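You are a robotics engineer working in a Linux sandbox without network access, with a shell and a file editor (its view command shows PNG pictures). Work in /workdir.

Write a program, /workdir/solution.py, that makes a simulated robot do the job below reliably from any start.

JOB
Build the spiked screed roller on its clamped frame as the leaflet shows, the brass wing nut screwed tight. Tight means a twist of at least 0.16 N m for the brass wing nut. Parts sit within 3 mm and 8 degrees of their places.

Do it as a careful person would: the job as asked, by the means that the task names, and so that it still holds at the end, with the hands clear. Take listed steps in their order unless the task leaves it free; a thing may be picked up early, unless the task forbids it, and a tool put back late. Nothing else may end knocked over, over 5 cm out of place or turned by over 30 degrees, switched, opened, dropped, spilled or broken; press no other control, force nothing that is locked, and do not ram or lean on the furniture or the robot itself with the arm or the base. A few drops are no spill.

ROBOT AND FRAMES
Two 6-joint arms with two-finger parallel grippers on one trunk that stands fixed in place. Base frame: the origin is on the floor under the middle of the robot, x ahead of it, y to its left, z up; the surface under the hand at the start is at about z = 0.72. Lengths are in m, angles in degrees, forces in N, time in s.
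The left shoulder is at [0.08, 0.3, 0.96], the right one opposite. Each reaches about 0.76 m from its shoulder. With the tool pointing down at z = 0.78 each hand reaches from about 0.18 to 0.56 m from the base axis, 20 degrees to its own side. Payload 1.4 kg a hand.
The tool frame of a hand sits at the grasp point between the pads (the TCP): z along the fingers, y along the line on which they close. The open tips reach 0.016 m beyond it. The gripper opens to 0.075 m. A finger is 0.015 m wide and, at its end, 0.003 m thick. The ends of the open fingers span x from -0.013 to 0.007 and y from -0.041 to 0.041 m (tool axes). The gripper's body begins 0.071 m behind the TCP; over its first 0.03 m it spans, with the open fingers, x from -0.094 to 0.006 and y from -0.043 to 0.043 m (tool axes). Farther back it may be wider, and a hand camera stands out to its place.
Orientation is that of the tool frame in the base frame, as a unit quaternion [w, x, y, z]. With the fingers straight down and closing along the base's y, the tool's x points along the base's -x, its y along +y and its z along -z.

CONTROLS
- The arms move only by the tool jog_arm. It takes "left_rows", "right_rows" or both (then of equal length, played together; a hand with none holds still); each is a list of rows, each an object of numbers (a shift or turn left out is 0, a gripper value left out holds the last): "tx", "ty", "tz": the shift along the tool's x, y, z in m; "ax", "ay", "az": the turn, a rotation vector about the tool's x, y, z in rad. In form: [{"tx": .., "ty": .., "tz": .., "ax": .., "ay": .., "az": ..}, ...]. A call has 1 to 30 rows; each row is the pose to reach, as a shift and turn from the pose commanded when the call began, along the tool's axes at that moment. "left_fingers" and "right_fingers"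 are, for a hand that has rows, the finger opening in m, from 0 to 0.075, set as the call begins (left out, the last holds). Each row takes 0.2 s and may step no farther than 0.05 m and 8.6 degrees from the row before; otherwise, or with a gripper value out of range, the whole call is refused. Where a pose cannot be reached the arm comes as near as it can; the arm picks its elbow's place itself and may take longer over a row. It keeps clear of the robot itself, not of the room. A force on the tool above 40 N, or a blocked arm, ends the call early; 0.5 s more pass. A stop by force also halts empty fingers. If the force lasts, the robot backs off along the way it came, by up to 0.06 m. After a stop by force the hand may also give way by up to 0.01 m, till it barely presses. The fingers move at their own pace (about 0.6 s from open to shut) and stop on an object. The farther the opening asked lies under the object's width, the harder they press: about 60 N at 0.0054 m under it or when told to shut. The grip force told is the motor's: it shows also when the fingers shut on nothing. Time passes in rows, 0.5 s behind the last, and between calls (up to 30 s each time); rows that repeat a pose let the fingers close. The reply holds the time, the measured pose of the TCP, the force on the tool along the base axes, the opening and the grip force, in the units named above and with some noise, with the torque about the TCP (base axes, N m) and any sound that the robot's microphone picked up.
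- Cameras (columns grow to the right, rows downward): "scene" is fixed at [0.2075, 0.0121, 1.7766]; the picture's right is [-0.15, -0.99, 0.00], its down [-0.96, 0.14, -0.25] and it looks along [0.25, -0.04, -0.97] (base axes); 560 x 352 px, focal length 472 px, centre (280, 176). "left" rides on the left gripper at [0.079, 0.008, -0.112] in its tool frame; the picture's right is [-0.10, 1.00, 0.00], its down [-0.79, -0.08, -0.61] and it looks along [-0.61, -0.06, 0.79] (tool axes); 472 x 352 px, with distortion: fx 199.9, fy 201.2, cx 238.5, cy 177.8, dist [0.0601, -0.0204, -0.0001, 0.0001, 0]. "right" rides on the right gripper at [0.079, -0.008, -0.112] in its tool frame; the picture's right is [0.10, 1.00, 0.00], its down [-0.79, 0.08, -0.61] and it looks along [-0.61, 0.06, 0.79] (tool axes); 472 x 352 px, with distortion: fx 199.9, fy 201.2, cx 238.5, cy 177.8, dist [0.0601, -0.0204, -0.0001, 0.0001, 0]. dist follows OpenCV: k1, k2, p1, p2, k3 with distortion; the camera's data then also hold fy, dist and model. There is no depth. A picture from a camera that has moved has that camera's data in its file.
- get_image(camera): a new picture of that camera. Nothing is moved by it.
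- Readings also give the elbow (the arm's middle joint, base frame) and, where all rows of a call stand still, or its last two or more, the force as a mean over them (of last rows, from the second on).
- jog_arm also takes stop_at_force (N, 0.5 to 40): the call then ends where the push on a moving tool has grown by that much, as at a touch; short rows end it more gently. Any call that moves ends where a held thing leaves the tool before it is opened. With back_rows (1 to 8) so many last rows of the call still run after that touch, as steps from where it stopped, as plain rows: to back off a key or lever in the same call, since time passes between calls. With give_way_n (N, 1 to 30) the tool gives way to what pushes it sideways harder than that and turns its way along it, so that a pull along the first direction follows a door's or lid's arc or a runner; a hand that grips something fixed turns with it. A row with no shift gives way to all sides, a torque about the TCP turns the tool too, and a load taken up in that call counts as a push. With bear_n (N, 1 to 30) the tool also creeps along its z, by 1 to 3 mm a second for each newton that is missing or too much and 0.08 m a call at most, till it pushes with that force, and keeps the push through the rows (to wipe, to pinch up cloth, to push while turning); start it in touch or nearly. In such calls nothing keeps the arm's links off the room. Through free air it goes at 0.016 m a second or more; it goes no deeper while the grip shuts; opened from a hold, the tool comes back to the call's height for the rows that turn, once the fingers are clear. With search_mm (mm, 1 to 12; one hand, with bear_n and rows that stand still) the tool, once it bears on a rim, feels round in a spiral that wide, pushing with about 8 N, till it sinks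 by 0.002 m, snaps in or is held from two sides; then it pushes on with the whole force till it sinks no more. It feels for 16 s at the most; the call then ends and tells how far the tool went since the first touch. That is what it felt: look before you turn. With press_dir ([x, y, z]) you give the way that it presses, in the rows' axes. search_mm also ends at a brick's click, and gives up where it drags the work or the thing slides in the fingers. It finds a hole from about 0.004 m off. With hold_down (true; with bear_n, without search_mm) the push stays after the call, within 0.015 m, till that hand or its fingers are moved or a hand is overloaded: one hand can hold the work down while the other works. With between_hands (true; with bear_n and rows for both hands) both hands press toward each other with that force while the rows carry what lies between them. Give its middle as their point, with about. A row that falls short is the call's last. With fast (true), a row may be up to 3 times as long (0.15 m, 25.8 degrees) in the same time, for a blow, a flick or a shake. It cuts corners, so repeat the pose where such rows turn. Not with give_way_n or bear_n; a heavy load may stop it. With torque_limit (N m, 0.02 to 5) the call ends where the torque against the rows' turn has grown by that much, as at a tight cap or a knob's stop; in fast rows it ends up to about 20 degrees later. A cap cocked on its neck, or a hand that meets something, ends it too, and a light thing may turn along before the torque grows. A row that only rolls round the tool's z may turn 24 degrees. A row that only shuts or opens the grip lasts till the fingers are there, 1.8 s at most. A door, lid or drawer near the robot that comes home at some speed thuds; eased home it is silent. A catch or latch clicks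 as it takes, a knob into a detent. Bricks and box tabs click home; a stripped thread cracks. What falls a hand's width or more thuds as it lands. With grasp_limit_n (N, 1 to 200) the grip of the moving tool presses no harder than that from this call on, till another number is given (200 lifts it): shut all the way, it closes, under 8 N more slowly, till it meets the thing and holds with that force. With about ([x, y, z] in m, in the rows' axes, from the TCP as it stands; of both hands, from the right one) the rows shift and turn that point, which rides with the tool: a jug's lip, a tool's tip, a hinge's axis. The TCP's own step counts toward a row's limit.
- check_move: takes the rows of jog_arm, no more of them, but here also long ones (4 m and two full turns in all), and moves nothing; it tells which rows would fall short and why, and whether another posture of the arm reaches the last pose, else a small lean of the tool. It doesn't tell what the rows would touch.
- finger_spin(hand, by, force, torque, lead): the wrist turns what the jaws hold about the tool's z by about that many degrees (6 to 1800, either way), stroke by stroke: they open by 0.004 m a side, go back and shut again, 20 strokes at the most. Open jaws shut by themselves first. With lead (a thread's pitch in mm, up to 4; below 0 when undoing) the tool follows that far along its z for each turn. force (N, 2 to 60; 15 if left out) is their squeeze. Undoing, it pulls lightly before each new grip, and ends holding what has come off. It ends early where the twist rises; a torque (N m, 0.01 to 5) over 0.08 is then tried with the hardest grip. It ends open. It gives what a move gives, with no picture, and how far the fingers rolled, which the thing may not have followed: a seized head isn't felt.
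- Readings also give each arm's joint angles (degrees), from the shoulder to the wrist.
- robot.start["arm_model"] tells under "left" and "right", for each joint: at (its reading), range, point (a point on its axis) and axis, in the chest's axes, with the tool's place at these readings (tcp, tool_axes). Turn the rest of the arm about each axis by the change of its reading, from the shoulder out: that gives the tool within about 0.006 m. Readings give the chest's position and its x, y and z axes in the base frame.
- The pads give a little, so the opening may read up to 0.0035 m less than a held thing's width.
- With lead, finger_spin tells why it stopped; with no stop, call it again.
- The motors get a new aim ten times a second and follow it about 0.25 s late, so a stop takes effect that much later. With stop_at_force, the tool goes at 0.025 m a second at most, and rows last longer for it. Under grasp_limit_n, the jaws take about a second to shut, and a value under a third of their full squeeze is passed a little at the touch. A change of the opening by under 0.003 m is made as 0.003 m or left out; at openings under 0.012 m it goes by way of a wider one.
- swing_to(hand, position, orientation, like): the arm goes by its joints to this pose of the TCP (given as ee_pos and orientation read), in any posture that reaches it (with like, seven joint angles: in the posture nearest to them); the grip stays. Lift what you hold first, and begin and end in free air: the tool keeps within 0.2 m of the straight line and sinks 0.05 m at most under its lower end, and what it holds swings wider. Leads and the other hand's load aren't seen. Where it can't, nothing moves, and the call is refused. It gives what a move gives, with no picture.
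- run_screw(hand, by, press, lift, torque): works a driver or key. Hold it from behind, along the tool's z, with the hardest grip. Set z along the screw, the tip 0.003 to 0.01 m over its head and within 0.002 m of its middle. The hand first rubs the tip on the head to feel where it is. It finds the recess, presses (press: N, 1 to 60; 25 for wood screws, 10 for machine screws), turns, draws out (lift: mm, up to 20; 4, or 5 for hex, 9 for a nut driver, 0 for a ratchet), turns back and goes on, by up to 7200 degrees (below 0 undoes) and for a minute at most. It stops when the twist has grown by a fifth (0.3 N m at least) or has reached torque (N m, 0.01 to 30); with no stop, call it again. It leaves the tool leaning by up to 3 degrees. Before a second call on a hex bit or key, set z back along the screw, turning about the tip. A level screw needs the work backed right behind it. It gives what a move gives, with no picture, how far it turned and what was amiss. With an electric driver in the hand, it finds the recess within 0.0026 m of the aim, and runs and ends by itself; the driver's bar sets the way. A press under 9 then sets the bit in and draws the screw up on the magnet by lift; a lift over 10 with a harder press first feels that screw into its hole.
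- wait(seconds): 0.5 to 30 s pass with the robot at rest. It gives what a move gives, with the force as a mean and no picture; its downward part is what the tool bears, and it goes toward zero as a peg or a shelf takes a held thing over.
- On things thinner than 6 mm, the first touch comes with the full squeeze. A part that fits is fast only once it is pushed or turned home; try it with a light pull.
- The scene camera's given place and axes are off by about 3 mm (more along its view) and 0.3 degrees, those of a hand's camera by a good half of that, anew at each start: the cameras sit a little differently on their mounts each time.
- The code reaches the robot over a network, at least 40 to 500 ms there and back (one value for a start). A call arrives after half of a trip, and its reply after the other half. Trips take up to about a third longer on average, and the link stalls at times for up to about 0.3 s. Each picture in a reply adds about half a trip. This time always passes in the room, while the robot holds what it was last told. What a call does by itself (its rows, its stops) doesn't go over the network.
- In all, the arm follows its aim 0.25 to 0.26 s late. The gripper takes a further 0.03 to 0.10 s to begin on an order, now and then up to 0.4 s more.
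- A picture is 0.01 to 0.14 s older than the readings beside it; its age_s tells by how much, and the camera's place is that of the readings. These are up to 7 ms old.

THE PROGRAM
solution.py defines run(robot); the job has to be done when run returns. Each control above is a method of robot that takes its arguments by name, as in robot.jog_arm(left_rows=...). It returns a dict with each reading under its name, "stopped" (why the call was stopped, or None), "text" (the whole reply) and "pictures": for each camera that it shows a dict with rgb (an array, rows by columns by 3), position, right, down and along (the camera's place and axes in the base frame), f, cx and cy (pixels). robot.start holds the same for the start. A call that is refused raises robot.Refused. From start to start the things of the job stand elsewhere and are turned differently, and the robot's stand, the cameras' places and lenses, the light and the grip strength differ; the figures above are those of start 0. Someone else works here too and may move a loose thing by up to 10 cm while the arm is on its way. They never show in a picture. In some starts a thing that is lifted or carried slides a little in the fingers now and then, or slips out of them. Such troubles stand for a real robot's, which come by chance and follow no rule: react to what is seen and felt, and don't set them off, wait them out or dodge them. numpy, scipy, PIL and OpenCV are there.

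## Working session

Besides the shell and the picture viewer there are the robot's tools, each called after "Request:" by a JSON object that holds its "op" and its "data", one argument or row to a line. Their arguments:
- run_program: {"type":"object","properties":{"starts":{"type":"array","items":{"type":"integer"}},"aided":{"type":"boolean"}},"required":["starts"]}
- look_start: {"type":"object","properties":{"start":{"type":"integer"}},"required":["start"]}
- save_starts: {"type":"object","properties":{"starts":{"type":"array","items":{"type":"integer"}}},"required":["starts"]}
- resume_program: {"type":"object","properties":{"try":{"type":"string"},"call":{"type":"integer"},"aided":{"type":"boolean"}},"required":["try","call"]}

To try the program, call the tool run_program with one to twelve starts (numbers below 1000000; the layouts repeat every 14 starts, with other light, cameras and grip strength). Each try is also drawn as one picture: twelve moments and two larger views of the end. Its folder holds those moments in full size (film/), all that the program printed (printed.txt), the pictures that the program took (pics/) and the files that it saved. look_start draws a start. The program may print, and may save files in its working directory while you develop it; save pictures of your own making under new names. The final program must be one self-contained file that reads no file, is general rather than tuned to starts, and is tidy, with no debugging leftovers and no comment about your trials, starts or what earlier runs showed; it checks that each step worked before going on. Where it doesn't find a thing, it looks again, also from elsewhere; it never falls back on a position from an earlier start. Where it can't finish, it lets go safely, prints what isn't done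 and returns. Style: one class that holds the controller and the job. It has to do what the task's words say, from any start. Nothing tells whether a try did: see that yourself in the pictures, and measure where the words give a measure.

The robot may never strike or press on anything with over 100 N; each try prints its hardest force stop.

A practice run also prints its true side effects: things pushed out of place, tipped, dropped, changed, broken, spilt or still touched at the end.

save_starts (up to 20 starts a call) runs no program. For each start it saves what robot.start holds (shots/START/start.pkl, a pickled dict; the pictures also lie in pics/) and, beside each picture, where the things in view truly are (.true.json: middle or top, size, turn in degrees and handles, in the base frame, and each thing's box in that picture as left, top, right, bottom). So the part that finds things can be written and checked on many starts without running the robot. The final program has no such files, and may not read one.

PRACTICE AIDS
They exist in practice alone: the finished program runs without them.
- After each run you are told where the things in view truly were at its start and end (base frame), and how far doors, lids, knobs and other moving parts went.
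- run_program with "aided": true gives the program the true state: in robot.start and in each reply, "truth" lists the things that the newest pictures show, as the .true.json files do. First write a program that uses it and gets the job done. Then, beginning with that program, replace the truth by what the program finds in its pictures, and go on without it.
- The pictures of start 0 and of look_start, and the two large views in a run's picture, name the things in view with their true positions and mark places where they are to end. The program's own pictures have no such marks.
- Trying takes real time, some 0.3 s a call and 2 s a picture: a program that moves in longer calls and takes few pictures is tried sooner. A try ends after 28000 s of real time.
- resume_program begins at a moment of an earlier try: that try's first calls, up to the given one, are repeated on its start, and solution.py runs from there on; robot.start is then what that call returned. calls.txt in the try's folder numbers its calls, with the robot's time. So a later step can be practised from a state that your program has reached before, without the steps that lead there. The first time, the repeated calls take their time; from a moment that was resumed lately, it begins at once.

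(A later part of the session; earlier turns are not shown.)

```bash
cd /workdir && cat src/b_spots.py src/b_ways.py
```

```text
# ---------------------------------------------------------------- finding things on the table

CELL = 0.002
GRID = np.dstack(np.meshgrid(np.arange(0.04, 0.86, CELL), np.arange(-0.7, 0.7, CELL), [0.0], indexing="ij")).astype(np.float32)


def from_above(view, z):
    """The picture laid onto the level z as a map, and how finely it shows each cell (0: not at all)."""
    local = ((GRID + z * Z - view.p) @ view.R).astype(np.float32)
    pixels = through_lens(view, local)
    distance = length(local)
    fineness = view.focal[0] / distance * np.sqrt(max(view.p[2] - z, 0) / distance) / 500
    return sample(view.rgb, pixels), sample(view.clear, pixels) * (local[..., 2] > 0.4 * distance) * np.minimum(fineness, 1.5)


def above_usual(image, rgb):
    """How far a colour measure exceeds its usual value, which is that of the bare table."""
    return (image - np.median(image[rgb[..., 1] > 0][::17])).clip(0) * (rgb[..., 1] > 0)


def cell_offsets(reach):
    """The places of the cells of a filter with this reach."""
    steps = np.arange(-int(reach / CELL) - 1, int(reach / CELL) + 2) * CELL
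    return np.dstack(np.meshgrid(steps, steps, [0], indexing="ij"))


def band(inner, outer):
    """A filter that takes the mean over a circular band, and the direction of each of its cells."""
    offsets = cell_offsets(outer)
    kernel = np.clip(np.minimum(length(offsets) - inner, outer - length(offsets)) / CELL + 0.5, 0, 1)
    return (kernel / kernel.sum()).astype(np.float32), bearing(offsets).astype(np.float32)


def standing_out(image, size):
    """What rises above its surroundings and is smaller than `size`."""
    return cv2.morphologyEx(image, cv2.MORPH_TOPHAT, np.ones((int(size / CELL) | 1,) * 2, np.uint8))


def roundness(rgb, radius):
    """How well the edges around each cell follow a circle."""
    kernel, angles = band(radius - CELL / 2, radius + CELL / 2)
    field = edge_field(rgb, 0.6, 0)
    return cv2.filter2D(field[..., 1], -1, kernel * np.sin(2 * angles)) - cv2.filter2D(field[..., 0], -1, kernel * np.cos(2 * angles))


def round_cue(radius, weight):
    """The cue of a round face with a bore in it."""
    return lambda rgb: roundness(rgb, radius) + weight * roundness(rgb, 0.0045)


def oblong_cue(long, wide):
    """How well the edges around each cell follow an oblong of this size, whichever way it is turned."""
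    offsets = cell_offsets(np.hypot(long, wide) / 2)

    def cue(rgb):
        field, best = edge_field(rgb, 0.6, 0), 0
        for yaw in np.linspace(0, np.pi, 8 + int(long / 0.008), endpoint=False):
            along, across, _ = np.moveaxis(abs(offsets @ spin(2, yaw)) - [long / 2, wide / 2, 0], -1, 0)
            kernel = (1 - abs(np.maximum(along, across)) / (1.5 * CELL)).clip(0) * np.sign(along - across)
            best = np.maximum(best, cv2.filter2D(field @ [-np.cos(2 * yaw), np.sin(2 * yaw)], -1, kernel / abs(kernel).sum()))
        return best

    return cue


def ring_cue(rgb):
    return cv2.filter2D(standing_out(cv2.blur(above_usual(blueness(rgb), rgb), (3, 3)), 0.08).clip(0, 0.8), -1, band(0.008, 0.024)[0])


def nut_cue(rgb):
    """Brass, or its glare, in a small patch with bare table around it."""
    level = np.log(rgb.astype(np.float32) + 10)
    brass = above_usual(np.minimum(level[..., 0], level[..., 1] + 0.05) - level[..., 2], rgb).clip(0, 0.8)
    bright, dark = (above_usual(sign * level[..., 1], rgb) for sign in (1, -1))
    patch = np.maximum(standing_out(brass, 0.024), 0.5 * standing_out(bright, 0.024))
    around = 0.8 * brass + 0.25 * (bright + dark).clip(0, 0.4)
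    return cv2.filter2D(patch, -1, band(-1, 0.017)[0]) - cv2.filter2D(around, -1, band(0.025, 0.031)[0])


def handle_cue(rgb):
    level = np.log(rgb.astype(np.float32) + 10)
    return (level[..., 0] - level[..., 1] - 0.15).clip(0, 0.5)


def evidence(views, height, cue):
    """A map of how strongly the views agree that the cue shows at this height over each cell."""
    total, weights = np.zeros(GRID.shape[:2], np.float32), 0.3
    for view in views:
        rgb, weight = from_above(view, TABLE + height)
        if weight.any():
            weight = cv2.erode(weight, np.ones((9, 9), np.uint8)) ** 2
            total, weights = total + weight * cue(rgb), weights + weight
    return total / weights


def peaks(field, most, least):
    """The table positions of a map's highest summits."""
    summits = (field >= cv2.dilate(field, np.ones((15, 15), np.uint8))) & (field > least)
    return GRID[summits][np.argsort(-field[summits])[:most]] + TABLE * Z


def nearest_views(views, p, most):
    """The views that show the place p most finely."""
    def fineness(view):
        around = project(view, p + circle(0.015, 0.008, 6))
        in_front = (p - view.p) @ view.R[:, 2] > 0.4 * length(p - view.p)
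        return in_front * sample(view.clear, around[None]).mean() ** 2 * view.focal[0] / length(p - view.p)
    ranked = sorted(((fineness(view), i) for i, view in enumerate(views)), reverse=True)
    return [views[i] for value, i in ranked[:most] if value > 150]


def fit_turning(views, shape, p, rests, spread, tries=2):
    """Fits a shape whose turn about the vertical is unknown, starting from the most promising of these axes."""
    starts = []
    for rest in rests:
        R = rest.R
        matchers = [m for m, _ in (matcher(view, shape, p + rest.offset, R, 0.9, 2 * spread) for view in views) if m]
        ps = p + rest.offset + spread * box(np.linspace(-1.5, 1.5, 7), np.linspace(-1.5, 1.5, 7), (0,))
        scores = sum((match(ps, np.broadcast_to(R, (len(ps), 3, 3))) for match in matchers), np.zeros(len(ps)))
        starts.append((scores.max(), ps[scores.argmax()], R))
    starts.sort(key=lambda start: -start[0])
    ways = freedom([0.5 * spread * X, 0.5 * spread * Y], [5 * DEG * Z])
    return max((fit(views, shape, p, R, ways, (0.9, 0.5)) for _, p, R in starts[:tries]), key=lambda found: found.score)


def resting(kind, tilt, yaws, roll=0, floor=0.0):
    """The axes of a part that rests with this tilt, and the way from its middle on the table to its origin."""
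    rests = []
    for R in spin(2, np.array(yaws) * DEG) @ spin(0, tilt * DEG) @ spin(2, roll * DEG):
        points = np.vstack(SHAPES[kind][0].pieces) @ R.T
        rests.append(Record(R=R, offset=at_height(-R[:, 2] * HEIGHT[kind] / 2, floor - points[:, 2].min())))
    return rests


def guise(kind, height, cue, least, rests):
    """How a part shows: the height above the table at which its cue is clearest, and the least likeness that counts."""
    return Record(kind=kind, height=height, cue=cue, least=least, rests=rests)


NUT_RESTS = sum((resting("nut", tilt, range(0, 360 if tilt else 180, 15), roll)
                 for tilt, roll in ((0, 0), (90, 0), (90, -17), (90, 17), (120, 0))), [])
USUAL = {
    "ring": guise("ring", 0.010, ring_cue, 0.05, resting("ring", 0, range(0, 60, 5))),
    "core": guise("core", BLOCK_HEIGHT + HEIGHT["core"], round_cue(0.0105, 1), 0.09,
                  resting("core", 0, range(0, 60, 10), floor=BLOCK_HEIGHT)),
    "disc": guise("disc", 0.012, round_cue(0.02, 0.5), 0.14, resting("disc", 0, [0])),
    "nut": guise("nut", 0.008, nut_cue, 0.025, NUT_RESTS),
    "collar": guise("collar", 0.010, round_cue(0.009, 0.5), 0.08, resting("collar", 0, [0])),
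}
FALLEN = [
    guise("core", HEIGHT["core"], round_cue(0.0105, 1), 0.09, resting("core", 0, range(0, 60, 10))),
    guise("core", 0.010, oblong_cue(HEIGHT["core"], 0.023), 0.05, resting("core", 90, range(0, 360, 5))),
    guise("disc", 0.020, oblong_cue(0.04, 0.016), 0.05, resting("disc", 90, range(0, 360, 15))),
    guise("collar", 0.009, oblong_cue(0.018, 0.013), 0.05, resting("collar", 90, range(0, 360, 15))),
]
LEAST_SCORE = {"ring": 0.2, "disc": 0.35, "collar": 0.38, "core": 0.28, "nut": 0.26}
HELD_SCORE = {"ring": 0.32, "disc": 0.45, "collar": 0.48, "core": 0.42, "nut": 0.4}
SEATED_SCORE = {"disc": 0.25, "collar": 0.3, "core": 0.25, "nut": 0.3}


def find(views, looks, most, allowed=1.0):
    """The places in the views that are most like parts in this guise, the likeliest first (from 1 on: like enough)."""
    found = []
    field = evidence(views, looks.height, looks.cue) * allowed
    for p in peaks(field, most, 0.05):
        thing = fit_turning(nearest_views(views, p, 4), SHAPES[looks.kind], p, looks.rests, 0.002)
        thing.kind = looks.kind
        thing.likeness = thing.score * field[tuple(np.round((p - GRID[0, 0])[:2] / CELL).astype(int))] / looks.least
        found.append(thing)
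    return sorted(found, key=lambda thing: -thing.likeness)


def find_frame(views):
    """The frame, found by its red handle."""
    field = evidence(views, 0.114, handle_cue)
    offsets = cell_offsets(0.078)
    starts = []
    for R in spin(2, np.arange(0, 180, 5) * DEG):
        along, across, _ = np.moveaxis(abs(offsets @ R), -1, 0)
        bar, around = (along < 0.056) & (across < 0.012), (along < 0.072) & (across < 0.03)
        response = cv2.filter2D(field, -1, (2 * bar / bar.sum() - around / around.sum()).astype(np.float32))
        starts.append((response.max(), peaks(response, 1, -1)[0], R))
    _, handle, R = max(starts, key=lambda start: start[0])
    found = []
    for R in (R, R @ spin(2, np.pi)):
        p = handle - 0.155 * R[:, 0]
        near = nearest_views(views, p + 0.1 * Z, 12)
        for spread, blurs in ((0.005, (3, 1.5)), (0.0015, (1.0, 0.5))):
            frame = fit(near, SHAPES["frame"], p, R, freedom([spread * X, spread * Y], [6 * spread * Z]), blurs)
            p, R = frame.p, frame.R
        found.append(frame)
    return max(found, key=lambda frame: frame.score)


def find_leaflet(views, frame):
    """The middle of the lower edge of the leaflet that leans behind the frame."""
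    near = nearest_views(views, frame.p + 0.25 * frame.R[:, 0], 12)
    ways = freedom([0.008 * frame.R[:, 0]], [6 * DEG * Z])
    edge = max((fit(near, solid([box((0,), (-0.12, 0.06), (0,))]), frame.p + ahead * frame.R[:, 0], frame.R, ways, (2, 1))
                for ahead in (0.23, 0.25, 0.27)), key=lambda found: found.score)
    sides = solid(*([box((0,), (y,), (0, 0.12)) @ spin(1, LEAFLET_LEAN).T] for y in (-0.215, 0.215)))
    ways = freedom([0.012 * edge.R[:, 1]])
    return max((fit(near, sides, edge.p + aside * edge.R[:, 1], edge.R, ways, (2,)) for aside in np.arange(-0.18, 0.2, 0.03)),
               key=lambda found: found.score)


# ---------------------------------------------------------------- calibration

def adjust(errors, marks, sightings, softness):
    """Bundle adjustment: the errors and landmarks that best explain the sightings (view, landmark, pixel)."""
    spreads = {camera: ERROR_SPREAD if camera in HANDS else np.r_[np.zeros(24), [0.3 * DEG] * 3, 0.003, 0.003, 0.005]
               for camera in errors}
    means = {camera: ERROR_MEAN * (camera in HANDS) for camera in errors}
    sets = {}
    for camera in errors:
        own = [s for s in sightings if s[0].camera == camera]
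        if own:
            views, indices, pixels = zip(*own)
            q = np.array([view.q for view in views])
            sets[camera] = Record(lens=views[0], q=q, indices=list(indices), pixels=np.array(pixels),
                                  p=np.array([view.read[0] for view in views]), R=np.array([view.read[1] for view in views]),
                                  load=joint_load(camera, q) if camera in HANDS else None)

    def unpack(x):
        found = {camera: means[camera] + spreads[camera] * e for camera, e in zip(errors, x[:90].reshape(3, 30))}
        return found, marks + np.c_[x[90:].reshape(-1, 2) * 0.02, np.zeros(len(marks))]

    def residuals(x):
        found, points = unpack(x)
        out = [x]
        for camera, s in sets.items():
            p, R = corrected_camera(camera, found[camera], s.q, s.p, s.R, s.load)
            miss = (through_lens(s.lens, apply(back(R), points[s.indices] - p)) - s.pixels) / softness
            size = (miss ** 2).sum(-1, keepdims=True) / 4 + 1e-9
            out.append((miss * np.sqrt(np.log1p(size) / size)).ravel())
        return np.concatenate(out)

    start = [(errors[camera] - means[camera]) / np.maximum(spreads[camera], 1e-9) for camera in errors]
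    return unpack(least_squares(residuals, np.r_[np.ravel(start), np.zeros(2 * len(marks))], ftol=1e-4, max_nfev=15).x)


def sighting(view, shape, p, R, spread):
    """Where a known thing's origin shows in one view, or None if it does not show well."""
    ray = (p - view.p) / length(p - view.p)
    across = np.cross(ray, view.R[:, 1])
    across *= spread / length(across)
    found = fit([view], shape, p, R, freedom([across, np.cross(ray, across)]))
    return project(view, found.p) if found.seen > 0.85 and found.score > 0.1 else None


# ---------------------------------------------------------------- keeping clear

def hand_balls(hand, opening):
    """Balls (x, y, z, radius) in tool axes that stand for the fingers, palm, wrist and camera."""
    balls = [(*point, 0) for side in (-1, 1) for point in finger(opening, side)]
    balls += [(x, y, -0.07, 0.009) for x in np.linspace(-0.087, -0.003, 6) for y in np.linspace(-0.036, 0.036, 5)]
    balls += [(-0.08, 0, -0.088, 0.019)] + [(-0.044, 0, z, 0.031) for z in (-0.1, -0.12, -0.14, -0.16, -0.18)]
    balls += [(x, 0, -0.121, 0.009) for x in (0, 0.02, 0.04, 0.06)] + [(0.084, 0.008 * SIDE[hand], -0.119, 0.016)]
    return np.array(balls)


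def arm_balls(hand, q):
    """The centres of balls that stand for the forearm and the wrist's motors."""
    _, _, points, axes = forward(hand, q)
    elbow, wrist, bend = (points[:, j, None] for j in (2, 3, 4))
    return np.hstack([wrist + np.linspace(0, 0.7, 7)[:, None] * (elbow - wrist), (wrist + bend) / 2,
                      bend - np.array([[0], [0.03], [0.055]]) * axes[:, 4, None]])


def box_distance(points, low, high):
    outside = np.maximum(low - points, points - high)
    return length(outside.clip(0)) + outside.max(-1).clip(None, 0)


RADIUS = {"ring": 0.029, "disc": 0.02, "collar": 0.009, "core": 0.012, "nut": 0.02}


def upright(thing):
    return thing.R[2, 2] > 0.9


def middle_of(thing):
    return thing.p + thing.R[:, 2] * HEIGHT[thing.kind] / 2


def posts_of(thing):
    """Upright cylinders (x, y, radius, bottom, top) that enclose a loose part."""
    radius, height = RADIUS[thing.kind], HEIGHT[thing.kind]
    if upright(thing):
        return [(*thing.p[:2], radius, TABLE, thing.p[2] + height)]
    return [(*(thing.p + s * thing.R[:, 2])[:2], radius, TABLE, TABLE + 2 * min(radius, thing.p[2] - TABLE))
            for s in np.linspace(0.3 * min(height, 0.02), height - 0.3 * min(height, 0.02), 2 + int(height / 0.02))]


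def posts_of_frame(frame):
    """Upright cylinders that enclose the plate, the clamp, the riser and the handle."""
    along = [(0.005, 0.045, 0, 0.006), (0.055, 0.045, 0, 0.006), (0.035, 0.026, 0, 0.028), (0.068, 0.005, 0, 0.112),
             (0.078, 0.006, 0.1, 0.118), (0.09, 0.006, 0.108, 0.119)]
    along += [(x, 0.013, 0.101, 0.127) for x in np.linspace(0.105, 0.203, 9)]
    return [(*(frame.p + x * frame.R[:, 0])[:2], radius, TABLE + bottom, TABLE + top) for x, radius, bottom, top in along]


def post_distance(points, posts):
    across = np.hypot(points[..., :1] - posts[:, 0], points[..., 1:2] - posts[:, 1]) - posts[:, 2]
    up = np.maximum(posts[:, 3] - points[..., 2:], points[..., 2:] - posts[:, 4])
    return (np.hypot(across.clip(0), up.clip(0)) + np.maximum(across, up).clip(None, 0)).min(-1)


def spots_among(frame, things):
    """A grid of spots over the stretch of table that these things lie on."""
    x, y, _ = ((np.array([frame.p] + [thing.p for thing in things]) - frame.p) @ frame.R).T
    return frame.p + box(np.linspace(x.min(), x.max(), 20), np.linspace(y.min(), y.max(), 26), (0,)) @ frame.R.T


def strain(room):
    """What it costs to use poses with this much room; infinite where they cannot be used."""
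    cost = (((0.025 - room.things) / 0.012).clip(0) ** 2 + ((15 * DEG - room.joints) / (8 * DEG)).clip(0) ** 2
            + ((0.025 - room.body) / 0.012).clip(0) ** 2)
    return np.where((room.things > 0.002) & (room.joints > 3 * DEG) & (room.body > -0.035), cost, np.inf)


# ---------------------------------------------------------------- ways to grip

FINGER_CORNERS = np.array([[-0.012, 0, 0.016], [0.005, 0, 0.016]])
WIDTH = {"ring": 0.0565, "disc": 0.038, "collar": 0.0166, "core": 0.019, "nut": 0.002}
WING_SPAN, WING_LEVEL, HUB_WIDTH, HUB_HEIGHT, CORE_GRIP = 0.0384, 0.0168, 0.0147, 0.0105, 0.08
KEYED = ("core", "ring", "nut")
TILTS = np.array([50, 45, 40, 35, 30, 20, 10, 0, -5, -10, -20, -25]) * DEG


def gripping(point, R, floor):
    """Where tools with these axes stand when their fingertips are around the point and just clear of the floor."""
    pad = np.clip(-0.0035 + tool_tilt(R) / (25 * DEG) * 0.006, -0.0095, 0.0025)[..., None] * X + 0.016 * Z
    p = point - apply(R, pad)
    p[..., 2] = max(floor + 0.002, point[2] - 0.0065) - (R[..., 2, :] @ FINGER_CORNERS.T).min(-1)
    return p


def leaned(R, share=1.0):
    """The tool's axes with the far edge of what it holds raised."""
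    return R @ spin(1, -share * 10 * DEG)


def around_hub(foot, R):
    """Where tools with these axes stand when the lowest corner of their fingers is beside the foot of a nut's hub."""
    return foot + 0.001 * heading(tool_yaw(R)) + 0.0022 * Z - R @ FINGER_CORNERS[1]


def stroke(foot, tilt, start, end):
    """The poses of a tool that circles the nut from one yaw to another."""
    R = tool(np.linspace(start, end, int(abs(end - start) / (6.5 * DEG)) + 2), tilt)
    return list(zip(around_hub(foot, R), R))


def turned_over(thing):
    return Record(kind=thing.kind, p=thing.p + thing.R[:, 2] * HEIGHT[thing.kind], R=thing.R @ spin(0, np.pi))


def grip_styles(thing):
    """The ways to grip a thing, each with the tool's yaws for it and what it is good for.

    "fit": it can go straight onto the axle; "raise": it can be stood up; "shift": it can only be moved.
    A deep grip has the fingertips on the table.
    """
    kind = thing.kind

    def style(use, yaws, point, width, span=0.0, part=thing, deep=False, cost=0.0, tilts=(-90, 90)):
        low, high = tilts
        return Record(use=use, yaws=np.ravel(yaws), tilts=TILTS[(TILTS > low * DEG) & (TILTS < high * DEG)], point=point,
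                      width=width, span=span or width, part=part, deep=deep, cost=cost)

    if upright(thing):
        own = bearing(thing.R[:, 0])
        if kind == "core":
            return [style("fit", own + (np.arange(30, 390, 60) + askew) * DEG, thing.p + CORE_GRIP * Z, WIDTH[kind], cost=abs(askew) / 4)
                    for askew in (0, -12, 12)]
        if kind == "nut":
            return [*(style("fit", yaw, thing.p + 0.015 * (Z - heading(yaw)), WIDTH[kind], 0.012, tilts=(24, 46))
                      for yaw in (own, own + np.pi)),
                    style("shift", [own, own + np.pi], thing.p, HUB_WIDTH),
                    style("shift", [own - np.pi / 2, own + np.pi / 2], thing.p + 0.5 * WING_LEVEL * Z, WING_SPAN)]
        return [style("fit", np.arange(0, 360, 10) * DEG, thing.p, WIDTH[kind])]
    if kind == "nut":
        own = bearing(thing.R[:, 2])
        tips = thing.p + WING_LEVEL * thing.R[:, 2]
        beside = own + np.add.outer([-90, 90], [-8, 0, 8]) * DEG
        styles = [style("shift", beside, thing.p + HUB_HEIGHT / 2 * thing.R[:, 2], HUB_HEIGHT, 0.03),
                  style("shift", [own, own + np.pi], tips, WING_SPAN, deep=True, cost=2, tilts=(-15, 15))]
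        if abs(thing.R[2, 2]) < 0.2:
            styles += [style("raise", own, tips, WING_SPAN, deep=True, cost=cost, tilts=(tilt - 1, tilt + 1))
                       for tilt, cost in ((-10, 0), (-5, 1), (-20, 3), (-25, 6))]
        return styles
    styles, width = [], WIDTH[kind] + 0.002 * (kind == "core")
    for part in (thing, turned_over(thing)):
        point = part.p + part.R[:, 2] * (CORE_GRIP if kind == "core" else HEIGHT[kind] / 2)
        styles += [style(use, bearing(part.R[:, 2]), point, width, part=part, tilts=(-90, -15 if use == "raise" else 90))
                   for use in ("fit" if kind == "core" else "raise", "shift")]
    return styles


def in_hand(thing, p, R):
    """A thing's pose in the axes of a tool at (p, R)."""
    return Record(kind=thing.kind, p=R.T @ (thing.p - p), R=R.T @ thing.R)


def in_room(held, p, R):
    return Record(kind=held.kind, p=p + R @ held.p, R=R @ held.R)


def landed(thing):
    """How a part that is let go just above the table comes to rest."""
    axis = thing.R[:, 2]
    if axis[2] > 0.72:
        return Record(kind=thing.kind, p=at_height(thing.p, TABLE), R=spin(2, bearing(thing.R[:, 0])))
    rest = resting(thing.kind, 90, [bearing(axis) / DEG + 90])[0]
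    return Record(kind=thing.kind, p=at_height(middle_of(thing), TABLE) + rest.offset, R=rest.R)


def effort(start, end):
    """A measure of how long the move from one pose to another is."""
    cosine = ((start[1] * end[1]).sum((-1, -2)) - 1) / 2
    return 2 * length(end[0] - start[0]) + 0.3 * np.arccos(np.clip(cosine, -1, 1))
```

```bash
cd /workdir && cat src/c_control.py src/d_plan.py
```

```text
ORDER = ("disc", "core") + ("ring",) * 8 + ("disc", "collar", "nut")
PARKED = {hand: (np.array([0.19, 0.53 * SIDE[hand], 1.05]), tool(60 * DEG * SIDE[hand], 20 * DEG)) for hand in HANDS}
MOST_SETBACKS = 6
WIDEST, LEEWAY, PEG_CLEAR = 0.075, 0.014, 0.035
FULL_GRIP, FIRM_GRIP, LIGHT_GRIP, GENTLE_GRIP, EMPTY = 200, 45, 30, 20, 0.001
NUT_SEAT, NUT_CLEAR, PITCH, TWIST = TIP - 0.0095, 0.056, 0.00125, 0.35
FIRST_STROKE, WING_PLAY, WING_REACH = 70 * DEG, 22 * DEG, 56 * DEG
PUSH = {"ring": 2.5, "disc": 2.5, "collar": 2.5, "core": 2.0}
STAR = ((0, 0), (1, 0), (-1, 0), (0.7, 0.7), (-0.7, -0.7), (0.7, -0.7), (-0.7, 0.7), (0, 1), (0, -1), (0, 0))
# Tries at the axle: how far ahead and aside of its measured place, and how many degrees a ring is turned.
RETRIES = ((0, 0, 0), (0, 0, 0), (0.003, 0, 6), (-0.003, 0, -6), (0, 0.0025, 0), (0, -0.0025, 0), (0.006, 0, 12), (-0.006, 0, -12))


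class RollerBuilder:
    """Drives both arms in calibrated coordinates and does the job with them.

    A step that did not work raises RuntimeError.
    """

    def __init__(self, robot):
        self.robot = robot
        self.reading = robot.start
        self.errors = {"left": ERROR_MEAN.copy(), "right": ERROR_MEAN.copy(), "scene": np.zeros(30)}
        self.command = {hand: self.read_pose(hand) for hand in HANDS}
        self.aim = {hand: self.pose(hand) for hand in HANDS}
        self.lead = {hand: np.zeros(3) for hand in HANDS}
        self.hand = None
        self.held = self.gripped = None
        self.frame = self.leaflet = self.block = None
        self.loose, self.bare_spots, self.built = [], [], []
        self.cleared = 0.3
        self.key_yaw = 0.0
        self.released = self.tight = False
        self.misses = 0
        self.chance = np.random.default_rng(0)

    # ------------------------------------------------------------ moving

    def read_pose(self, hand):
        R = Rotation.from_quat(np.roll(self.reading[hand + "_orientation"], -1)).as_matrix()
        return np.array(self.reading[hand + "_ee_pos"], float), R

    def as_true(self, hand, p, R):
        return corrected(hand, self.errors[hand], inverse(hand, p, R)[0], p, R)

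    def as_read(self, hand, p, R):
        p_read, R_read = p, R
        for _ in range(3):
            p_true, R_true = self.as_true(hand, p_read, R_read)
            p_read, R_read = p_read + p - p_true, R @ back(R_true) @ R_read
        return p_read, R_read

    def pose(self, hand):
        """Where the tool truly is."""
        return self.as_true(hand, *self.read_pose(hand))

    def take_pose(self, hand):
        """Goes on from where the hand is, as the robot does after a stop."""
        self.command[hand], self.aim[hand] = self.read_pose(hand), self.pose(hand)

    def opening(self, hand):
        return self.reading[hand + "_gripper_width"]

    def commands(self, hand, poses, step):
        """The commanded poses, a row apart, that lead through these true poses."""
        legs, last = [], self.command[hand]
        for p, R in poses:
            legs.append(between(last, self.as_read(hand, p + self.lead[hand], R), step))
            last = legs[-1][0][-1], legs[-1][1][-1]
        return np.concatenate([leg[0] for leg in legs]), np.concatenate([leg[1] for leg in legs])

    def rows(self, hand, p, R):
        p0, R0 = self.command[hand]
        return {hand + "_rows": [dict(zip(("tx", "ty", "tz", "ax", "ay", "az"), row))
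                                 for row in np.c_[(p - p0) @ R0, turn_vector(R0.T @ R)].tolist()]}

    def follow(self, hand, poses, step=0.03, **options):
        """Takes the tool through these poses. False if it was stopped on the way."""
        p, R = self.commands(hand, poses, step)
        for first in range(0, len(p), 30):
            ps, Rs = p[first:first + 30], R[first:first + 30]
            self.reading = self.robot.jog_arm(**self.rows(hand, ps, Rs), **options)
            if self.reading["stopped"]:
                self.take_pose(hand)
                return False
            self.command[hand] = ps[-1], Rs[-1]
        self.aim[hand] = poses[-1]
        return True

    def glide(self, hand, poses, step=0.03):
        """A move through free air."""
        if not self.follow(hand, poses, step):
            raise RuntimeError("a move was stopped: " + self.reading["stopped"])

    def shift(self, hand, by, step=0.01):
        p, R = self.aim[hand]
        self.glide(hand, [(p + by, R)], step)

    def settle(self, hand, within=0.001, tries=4):
        """Leads the soft arm by as much as it lags until it is where it was sent. Gives what is still missing."""
        for _ in range(tries):
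            missing = self.aim[hand][0] - self.pose(hand)[0]
            if length(missing * [1, 1, 0.5]) < within:
                break
            self.lead[hand] = (self.lead[hand] + 0.8 * missing.clip(-0.008, 0.008)).clip(-0.016, 0.016)
            self.glide(hand, [self.aim[hand]])
        return self.aim[hand][0] - self.pose(hand)[0]

    def grip(self, hand, opening, force=FULL_GRIP):
        still = [np.array([value] * 2) for value in self.command[hand]]
        self.reading = self.robot.jog_arm(**self.rows(hand, *still), grasp_limit_n=force,
                                          **{hand + "_fingers": float(min(opening, WIDEST))})
        if self.reading["stopped"]:
            self.command[hand] = self.read_pose(hand)
        return self.opening(hand)

    def swing(self, hand, p, R):
        """Goes by the joints, high above the table. False if the pose cannot be had."""
        read = self.as_read(hand, p, R)
        q, margin = inverse(hand, *read)
        if margin < 3 * DEG:
            return False
        q, sign = q / DEG, -SIDE[hand]
        try:
            self.reading = self.robot.swing_to(
                hand=hand, position=read[0].tolist(), orientation=np.roll(Rotation.from_matrix(read[1]).as_quat(), 1).tolist(),
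                like=np.array([sign * q[0], q[1], 0, q[2], q[3], sign * q[4] + 90, sign * q[5]]).tolist())
        except self.robot.Refused:
            return False
        self.command[hand], self.aim[hand] = read, (p, R)
        if self.reading["stopped"]:
            self.take_pose(hand)
        return not self.reading["stopped"]

    def rise(self, hand):
        """Lifts a hand from where it begins to above everything on the table, and parks it."""
        p, R = self.aim[hand]
        self.glide(hand, [(p + 0.05 * Z, R), (at_height(p - 0.04 * heading(tool_yaw(R)), 1.03), tool(tool_yaw(R), 25 * DEG))])
        self.swing(hand, *PARKED[hand])

    def travel(self, goal, then=()):
        """Takes the working hand to the goal on a clear way. False if it cannot get there or to the poses after it."""
        for way in itertools.islice(self.ways(self.hand, goal), 4):
            p, R = self.commands(self.hand, way + list(then), 0.03)
            some = np.unique(np.linspace(0, len(p) - 1, 30).round().astype(int))
            if "every row is in reach" in self.robot.check_move(**self.rows(self.hand, p[some], R[some]))["text"]:
                self.glide(self.hand, way)
                return True
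        return False

    def use(self, hand):
        """Makes this the working hand, or with None neither; the other one is parked."""
        if self.hand not in (None, hand) and not self.travel(PARKED[self.hand]):
            raise RuntimeError("there is no clear way to park the %s hand" % self.hand)
        self.hand = hand

    # ------------------------------------------------------------ looking

    def look(self, camera):
        picture = self.robot.get_image(camera=camera)["pictures"][camera]
        view = make_view(camera, picture, self.opening(camera) if camera in HANDS else None)
        view.q = inverse(camera, *self.read_pose(camera))[0] if camera in HANDS else np.zeros(6)
        self.place_camera(view)
        view.clear = clear_pixels(view)
        return view

    def place_camera(self, view):
        view.p, view.R = corrected_camera(view.camera, self.errors[view.camera], view.q, *view.read)

    def survey(self, centre):
        """Pictures of the work from above by both hands, taken in postures that differ in every joint."""
        views = []
        for hand in HANDS:
            toward = bearing(centre - SHOULDER[hand])
            for swing, out, z, tilt, aside, roll in SURVEY:
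                swing += np.clip(toward / DEG, -30, 30) + self.chance.uniform(-5, 5)
                p = at_height(SHOULDER[hand] + out * heading(swing * DEG), z)
                yaw = bearing(centre + 0.25 * heading(toward) - p) + aside * DEG
                if self.swing(hand, p, tool(yaw, tilt * DEG) @ spin(2, roll * DEG)):
                    self.reading = self.robot.wait(seconds=0.5)
                    views.append(self.look(hand))
            self.swing(hand, *PARKED[hand])
        return views

    def recalibrate(self, views, marks, sightings, softness):
        self.errors, marks = adjust(self.errors, marks, sightings, softness)
        for view in views:
            self.place_camera(view)
        return marks

    def calibrate(self, views, marks):
        """Finds the arms' errors from where the rings show in the views; `marks` are the rings' rough places."""
        looks = USUAL["ring"]
        middle = looks.height * Z
        blobs = [(view, project(view, peaks(evidence([view], looks.height, looks.cue), 12, 0.08) + middle)) for view in views]
        marks = marks + middle
        for gate in (30, 14, 6):
            sightings = []
            for view, pixels in blobs:
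                gaps = length(project(view, marks)[:, None] - pixels)
                sightings += [(view, i, pixels[gaps[i].argmin()]) for i in range(len(marks))
                              if len(pixels) and gaps[i].min() < gate and gaps[:, gaps[i].argmin()].argmin() == i]
            marks = self.recalibrate(views, marks, sightings, gate / 10)
        rings = [fit_turning(nearest_views(views, p, 4), SHAPES["ring"], p, looks.rests, 0.002) for p in marks - middle]
        sightings = [(view, i, sighting(view, SHAPES["ring"], ring.p, ring.R, 0.002)) for i, ring in enumerate(rings)
                     for view in nearest_views(views, ring.p, 24)]
        sightings = [s for s in sightings if s[2] is not None]
        if len(sightings) < 50:
            raise RuntimeError("the rings do not show well enough to calibrate the arms")
        self.recalibrate(views, np.array([ring.p for ring in rings]), sightings, 0.3)
        for hand in HANDS:
            self.aim[hand] = self.as_true(hand, *self.command[hand])

    def open_ground(self, without=None, plate=False):
        """A map of where a part may lie: before the leaflet and clear of the known parts, the axle and maybe its plate."""
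        x, y, _ = np.moveaxis((GRID - self.frame.p) @ self.frame.R, -1, 0)
        free = (x > -0.25) & (abs(y) < 0.48) & ((GRID - self.leaflet.p) @ self.leaflet.R[:, 0] < 0)
        free &= (np.hypot(x, y) > 0.02) & (plate | (abs(x - 0.03) > 0.05) | (abs(y) > 0.04))
        for thing in self.loose:
            if thing is not without:
                free &= apart(GRID, middle_of(thing)) > RADIUS[thing.kind] + 0.004
        return free

    def take_stock(self, views):
        """Finds the parts that are still to be fitted. What is missing is sought again as it may lie after a fall."""
        self.loose = []
        for fallen, kind in itertools.product((False, True), USUAL):
            wanted = ORDER[len(self.built):].count(kind) - sum(thing.kind == kind for thing in self.loose)
            guises = [USUAL[kind]] + [looks for looks in FALLEN if fallen and looks.kind == kind] if wanted else []
            found = [thing for looks in guises for thing in find(views, looks, wanted + 3, self.open_ground(plate=fallen))]
            for thing in sorted(found, key=lambda thing: -thing.likeness)[:1 if fallen else wanted]:
                if thing.likeness > 1:
                    self.loose.append(thing)
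                    self.cleared = max(self.cleared, abs((thing.p - self.frame.p) @ self.frame.R[:, 1]) + 0.05)
                    if kind == "core" and not fallen:
                        self.block = thing.p

    def get_bearings(self):
        """Calibrates the arms and finds the frame and the parts."""
        for hand in HANDS:
            self.rise(hand)
        views = [self.look("scene")]
        marks = np.array([ring.p for ring in find(views, USUAL["ring"], 14)[:8]])
        if len(marks) < 4:
            raise RuntimeError("the rings are not in sight")
        views += self.survey(marks.mean(0))
        self.calibrate(views, marks)
        self.frame = find_frame(views)
        if self.frame.score < 0.2:
            raise RuntimeError("the frame is not in sight")
        self.leaflet = find_leaflet(views, self.frame)
        self.take_stock(views)
        self.bare_spots = spots_among(self.frame, self.loose)

    def search(self):
        """Looks for the loose parts anew, from somewhat other places each time."""
        self.use(None)
        self.take_stock([self.look("scene")] + self.survey(self.frame.p + self.chance.uniform(-0.1, 0.1, 3)))

    # ------------------------------------------------------------ planning

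    def seat(self):
        """The height at which the next part's foot comes to rest."""
        return TABLE + AXLE_SHOULDER + sum(HEIGHT[kind] for kind in self.built if kind not in ("core", "nut"))

    def posts(self, without=None, axle=True):
        posts = posts_of_frame(self.frame) + [post for thing in self.loose if thing is not without for post in posts_of(thing)]
        if self.block is not None:
            posts += [(*self.block[:2], 0.04, TABLE, TABLE + BLOCK_HEIGHT)]
            if not (without and without.kind == "core" and upright(without)):
                posts += [(*self.block[:2], 0.005, TABLE, TABLE + 0.04)]
        if axle:
            x, y, _ = self.frame.p
            posts += [(x, y, 0.005, TABLE, TIP), (x, y, 0.029 if "ring" in self.built else 0.02, TABLE, self.seat())]
            if "core" in self.built:
                posts += [(x, y, 0.012, TABLE, CORE_TOP)]
            if "nut" in self.built:
                posts += [(x, y, 0.02, TABLE, TIP + HEIGHT["nut"])]
        return np.array(posts)

    def room(self, hand, p, R, opening, posts, held=None):
        """For each pose, how far the arm keeps from things, from its joints' limits and from the robot's body."""
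        balls = hand_balls(hand, opening)
        if held:
            levels = np.linspace(0, HEIGHT[held.kind], 2 + int(HEIGHT[held.kind] / 0.02))
            rim = np.vstack([circle(RADIUS[held.kind], z, 8) for z in levels]) @ held.R.T + held.p
            balls = np.vstack([balls, np.c_[rim, np.zeros(len(rim))]])
        arm = arm_balls(hand, inverse(hand, p, R)[0])
        points = np.hstack([balls[:, :3] @ back(R) + p[:, None], arm]).astype(np.float32)
        radii = np.r_[balls[:, 3], np.full(arm.shape[1], 0.034)]
        board = (points - self.leaflet.p) @ self.leaflet.R @ spin(1, LEAFLET_LEAN)
        beside = (points - self.frame.p) @ self.frame.R
        gaps = np.minimum.reduce([post_distance(points, posts.astype(np.float32)),
                                  box_distance(board, np.array([-0.007, -0.22, -0.1]), np.array([1, 0.22, 0.32])),
                                  np.maximum(self.cleared - abs(beside[..., 1]), beside[..., 2] - 0.021),
                                  np.where(radii > 0, beside[..., 2], 1)]) - radii
        body = box_distance(points, np.array([-1, -0.42, 0.8]), np.array([0.145, 0.42, 0.96])) - radii
        return Record(things=gaps.min(1), joints=inverse(hand, *self.as_read(hand, p, R))[1], body=body.min(1))

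    def burden(self, hand, ps, R, opening, posts, held=None):
        """For tools with the axes R, the strain in the worst of several places that each has to pass."""
        cost = np.zeros(len(R))
        for p in ps:
            cost[inverse(hand, p, R)[1] < -6 * DEG] = np.inf
        for p in ps:
            able = np.isfinite(cost)
            if able.any():
                cost[able] = np.maximum(cost[able], strain(self.room(hand, p[able], R[able], opening, posts, held)))
        return cost

    def ways(self, hand, goal):
        """Clear ways from where the hand is to the goal, as lists of poses, the shortest first."""
        start, posts = self.aim[hand], self.posts()

        def room(p, R):
            return self.room(hand, p, R, self.opening(hand), posts, self.held)

        def stations(pose):
            p, R = pose
            yaw, reach = bearing(p - SHOULDER[hand]), apart(p, SHOULDER[hand])
            return [pose] + [(at_height(SHOULDER[hand] + out * heading(yaw), z), axes)
                             for z in (0.87, 0.99, 1.07) if z > p[2] - 0.03
                             for out in (reach, reach - 0.07, 0.34) for axes in (R, tool(yaw, 35 * DEG))]

        ends = np.array([start[0], goal[0]])
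        at_ends = room(ends, np.array([start[1], goal[1]])).things
        firsts, lasts, known = stations(start), stations(goal), {}

        def clear(a, b):
            if (id(a), id(b)) not in known:
                p, R = between(a, b, 0.02)
                wanted = (at_ends - 0.004 + 0.15 * length(p[:, None] - ends)).min(1).clip(None, 0.022)
                left = room(p, R)
                known[id(a), id(b)] = ((left.things > wanted) & (left.joints > DEG) & (left.body > -0.04)).all()
            return known[id(a), id(b)]

        options = [[start, a, b, goal] for a in firsts for b in lasts]
        for way in sorted(options, key=lambda way: sum(map(effort, way, way[1:]))):
            if clear(start, way[1]) and clear(way[2], goal) and clear(way[1], way[2]):
                yield [pose for before, pose in zip(way, way[1:]) if pose is not before] or [goal]

    def plan_fitting(self, hand, held):
        """The tool's axes for lowering the held part along the axle, and how low its foot can be brought.

        None if there are none. The nut needs room for its first clockwise stroke as well.
        """
        R = spin(2, self.key_yaw + np.arange(0, 360, 60 if held.kind == "ring" else 10) * DEG) @ held.R.T
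        lowest = max(self.seat(), TIP - (held.p[2] + 0.052) / max(-held.R[2, 2], 0.1))
        over, low = (at_height(self.frame.p, z) - R @ held.p for z in (TIP + 0.03, lowest))
        opening, posts = WIDTH[held.kind] + LEEWAY, self.posts(axle=False)
        cost = np.maximum(self.burden(hand, [low, over, low - 0.045 * heading(tool_yaw(R))], R, opening, posts),
                          self.burden(hand, [at_height(self.frame.p, TIP) - leaned(R) @ held.p], leaned(R), opening, posts))
        fall = lowest - self.seat()
        cost += fall / 0.03 + 10 * (fall > 0.075) + (wrap(tool_yaw(R) - bearing(self.frame.p - SHOULDER[hand])) / (30 * DEG)) ** 2
        if held.kind == "nut":
            cost += np.mean([np.roll(cost, k) for k in range(round(FIRST_STROKE / (10 * DEG)) + 1)], 0)
        best = (cost + effort(self.aim[hand], (over, R))).argmin()
        return Record(R=R[best], lowest=lowest, cost=cost[best]) if np.isfinite(cost[best]) else None

    def plan_turning(self):
        """The hands and tilts for turning the nut, each with the yaws between which it can swing, the widest first."""
        options = []
        for hand, tilt in itertools.product(HANDS, np.array([50, 45, 55, 60]) * DEG):
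            middle, swings = bearing(self.frame.p - SHOULDER[hand]), np.arange(0, 85, 5) * DEG
            R = tool(middle + np.r_[swings, -swings], tilt)
            room = self.room(hand, around_hub(at_height(self.frame.p, NUT_SEAT), R), R, NUT_CLEAR, self.posts(axle=False))
            free = ((room.joints > 6 * DEG) & (room.things > 0.008) & (room.body > 0)).reshape(2, -1)
            up, down = swings[np.maximum(free.cumprod(1).sum(1) - 1, 0)]
            options.append(Record(hand=hand, tilt=tilt, middle=middle, first=middle + up, last=middle - down))
        return sorted(options, key=lambda option: -round(min(option.first - option.last, 140 * DEG) + 0.1 * (option.hand == self.hand), 3))

    def plan_grasps(self, thing, uses=("fit", "raise", "shift")):
        """The ways to take the thing, the best first."""
        grasps, posts = [], self.posts(thing)
        lift = PEG_CLEAR if thing.kind == "core" and upright(thing) else 0.003
        for style, hand in itertools.product(grip_styles(thing), HANDS):
            if style.use not in uses:
                continue
            yaws, tilts = (a.ravel() for a in np.meshgrid(style.yaws, style.tilts))
            R, opening = tool(yaws, tilts), min(style.span + LEEWAY, WIDEST)
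            ahead = heading(yaws) * np.copysign(1, tilts)[:, None]
            p = gripping(style.point, R, TABLE)
            cost = self.burden(hand, [p, p + lift * Z], R, opening, posts) + effort(self.aim[hand], (p, R))
            able = np.flatnonzero(np.isfinite(cost))
            if not len(able):
                continue
            backs = np.array([0.0, 0.03, 0.06, -0.03])
            readies = [p[able] + max(lift, 0.025) * Z - back * ahead[able] for back in backs]
            views = [ready + 0.055 * Z - np.copysign(0.03, back) * ahead[able] for ready, back in zip(readies, backs)]
            ways = np.array([self.burden(hand, [view, ready, (view + ready) / 2, (ready + p[able]) / 2], R[able], opening, posts)
                             + 10 * abs(back) for ready, view, back in zip(readies, views, backs)])
            fittings = {}
            for n, (i, way) in enumerate(zip(able, ways.argmin(0))):
                held, use = in_hand(style.part, p[i], R[i]), style.use
                total = cost[i] + 0.5 * ways[way, n] + (tilts[i] > 47 * DEG) + style.cost
                if use == "fit":
                    key = tilts[i], thing.kind == "ring" and round(yaws[i] / DEG) % 60
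                    if key not in fittings:
                        fittings[key] = self.plan_fitting(hand, held)
                    use = "fit" if fittings[key] else "shift"
                    total += fittings[key].cost if fittings[key] else 0
                if np.isfinite(total) and use in uses:
                    grasps.append(Record(thing=thing, hand=hand, use=use, held=held, width=style.width, opening=opening,
                                         leeway=0.008 if use == "shift" else 0.004, deep=style.deep,
                                         cost=total + 12 * (use == "shift"), R=R[i], p=p[i], lift=lift,
                                         ready=readies[way][n], view=views[way][n], onward=np.zeros(3)))
        return sorted(grasps, key=lambda grasp: grasp.cost)

    def plan_drags(self, thing):
        """The ways to draw the thing with a fingertip to where it can be gripped, the best first.

        A tool that is rolled onto its side is low enough to reach under the handle.
        """
        if thing.kind == "core" and upright(thing):
            return []
        drags, posts, middle = [], self.posts(thing), middle_of(thing)
        yaws, tilts, rolls = box(np.arange(0, 360, 10), (20, 35, 50, 62), (0, -45, 45, -90, 90)).T * DEG
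        R = tool(yaws, tilts) @ spin(2, rolls)
        p = at_height(middle, 2 * middle[2] - TABLE) - apply(R, np.outer(0.0085 * np.cos(rolls) - 0.0035, X) + 0.016 * Z)
        ready = p + 0.012 * Z
        view = ready + 0.06 * Z * np.cos(tilts)[:, None] - 0.07 * heading(yaws) * np.sin(tilts)[:, None]
        costs = {hand: self.burden(hand, [p, ready, (ready + view) / 2, view], R, 0, posts) + abs(rolls)
                 + effort(self.aim[hand], (p, R)) for hand in HANDS}
        moves = self.chance.permutation(self.bare_spots - at_height(middle, TABLE))
        gaps = post_distance(at_height(middle, TABLE + 0.003) + moves[:, None] * np.linspace(0, 1, 8)[:, None], posts)
        free = gaps.min(1) >= np.minimum(gaps[:, 0], RADIUS[thing.kind] + 0.004)
        for move, hand in itertools.product(moves[free & (abs(length(moves) - 0.075) < 0.05)], HANDS):
            some = np.argsort(costs[hand])[:30]
            cost = costs[hand][some] + self.burden(hand, [p[some] + move / 2] + [a[some] + move for a in (p, ready, view)], R[some], 0, posts)
            if np.isfinite(cost.min()) and len(drags) < 20:
                place, thing.p, i = thing.p, thing.p + move, some[cost.argmin()]
                then = min((grasp.cost for grasp in self.plan_grasps(thing)), default=40)
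                thing.p = place
                drags.append(Record(thing=thing, hand=hand, use="drag", opening=0.0, R=R[i], p=p[i], ready=ready[i], view=view[i],
                                    onward=move, cost=12 + cost.min() + 0.5 * then + 20 * length(move)))
        return sorted(drags, key=lambda drag: drag.cost)

    def plan_set_down(self, hand, held, stand_up):
        """Poses at which to let go of the held part so that it can be taken better, the best first."""
        now = self.aim[hand][1]
        rise = (tool(0, TILTS) @ held.R)[:, 2, 2]
        askew = np.arccos(rise.clip(-1, 1)) if stand_up or (now @ held.R)[2, 2] > 0.7 else abs(np.arcsin(rise.clip(-1, 1)))
        tilt = TILTS[(askew + 0.3 * abs(TILTS - tool_tilt(now))).argmin()]
        posts = self.posts()
        spots = self.bare_spots[post_distance(self.bare_spots + 0.003 * Z, posts) > RADIUS[held.kind] + 0.025]
        spots, yaws = spots[self.chance.integers(len(spots), size=600)], self.chance.uniform(-np.pi, np.pi, 600)
        R = tool(yaws, tilt)
        lowest = (R[0, 2] @ np.vstack([np.vstack(SHAPES[held.kind][0].pieces) @ held.R.T + held.p, FINGER_CORNERS]).T).min()
        p = spots - R @ middle_of(held)
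        p[:, 2] = TABLE + 0.0015 - lowest
        cost = self.burden(hand, [p, p + 0.06 * Z], R, self.opening(hand) + LEEWAY, posts)
        options = []
        for i in np.flatnonzero(cost < np.percentile(cost[np.isfinite(cost)], 60) + 0.5)[:24] if np.isfinite(cost).any() else ():
            lands = landed(in_room(held, p[i], R[i]))
            onward = self.plan_grasps(lands, ("fit", "raise"))
            options.append(Record(p=p[i], R=R[i], lands=lands, cost=cost[i] + (onward[0].cost if onward else 100)))
        return sorted(options, key=lambda option: option.cost)
```

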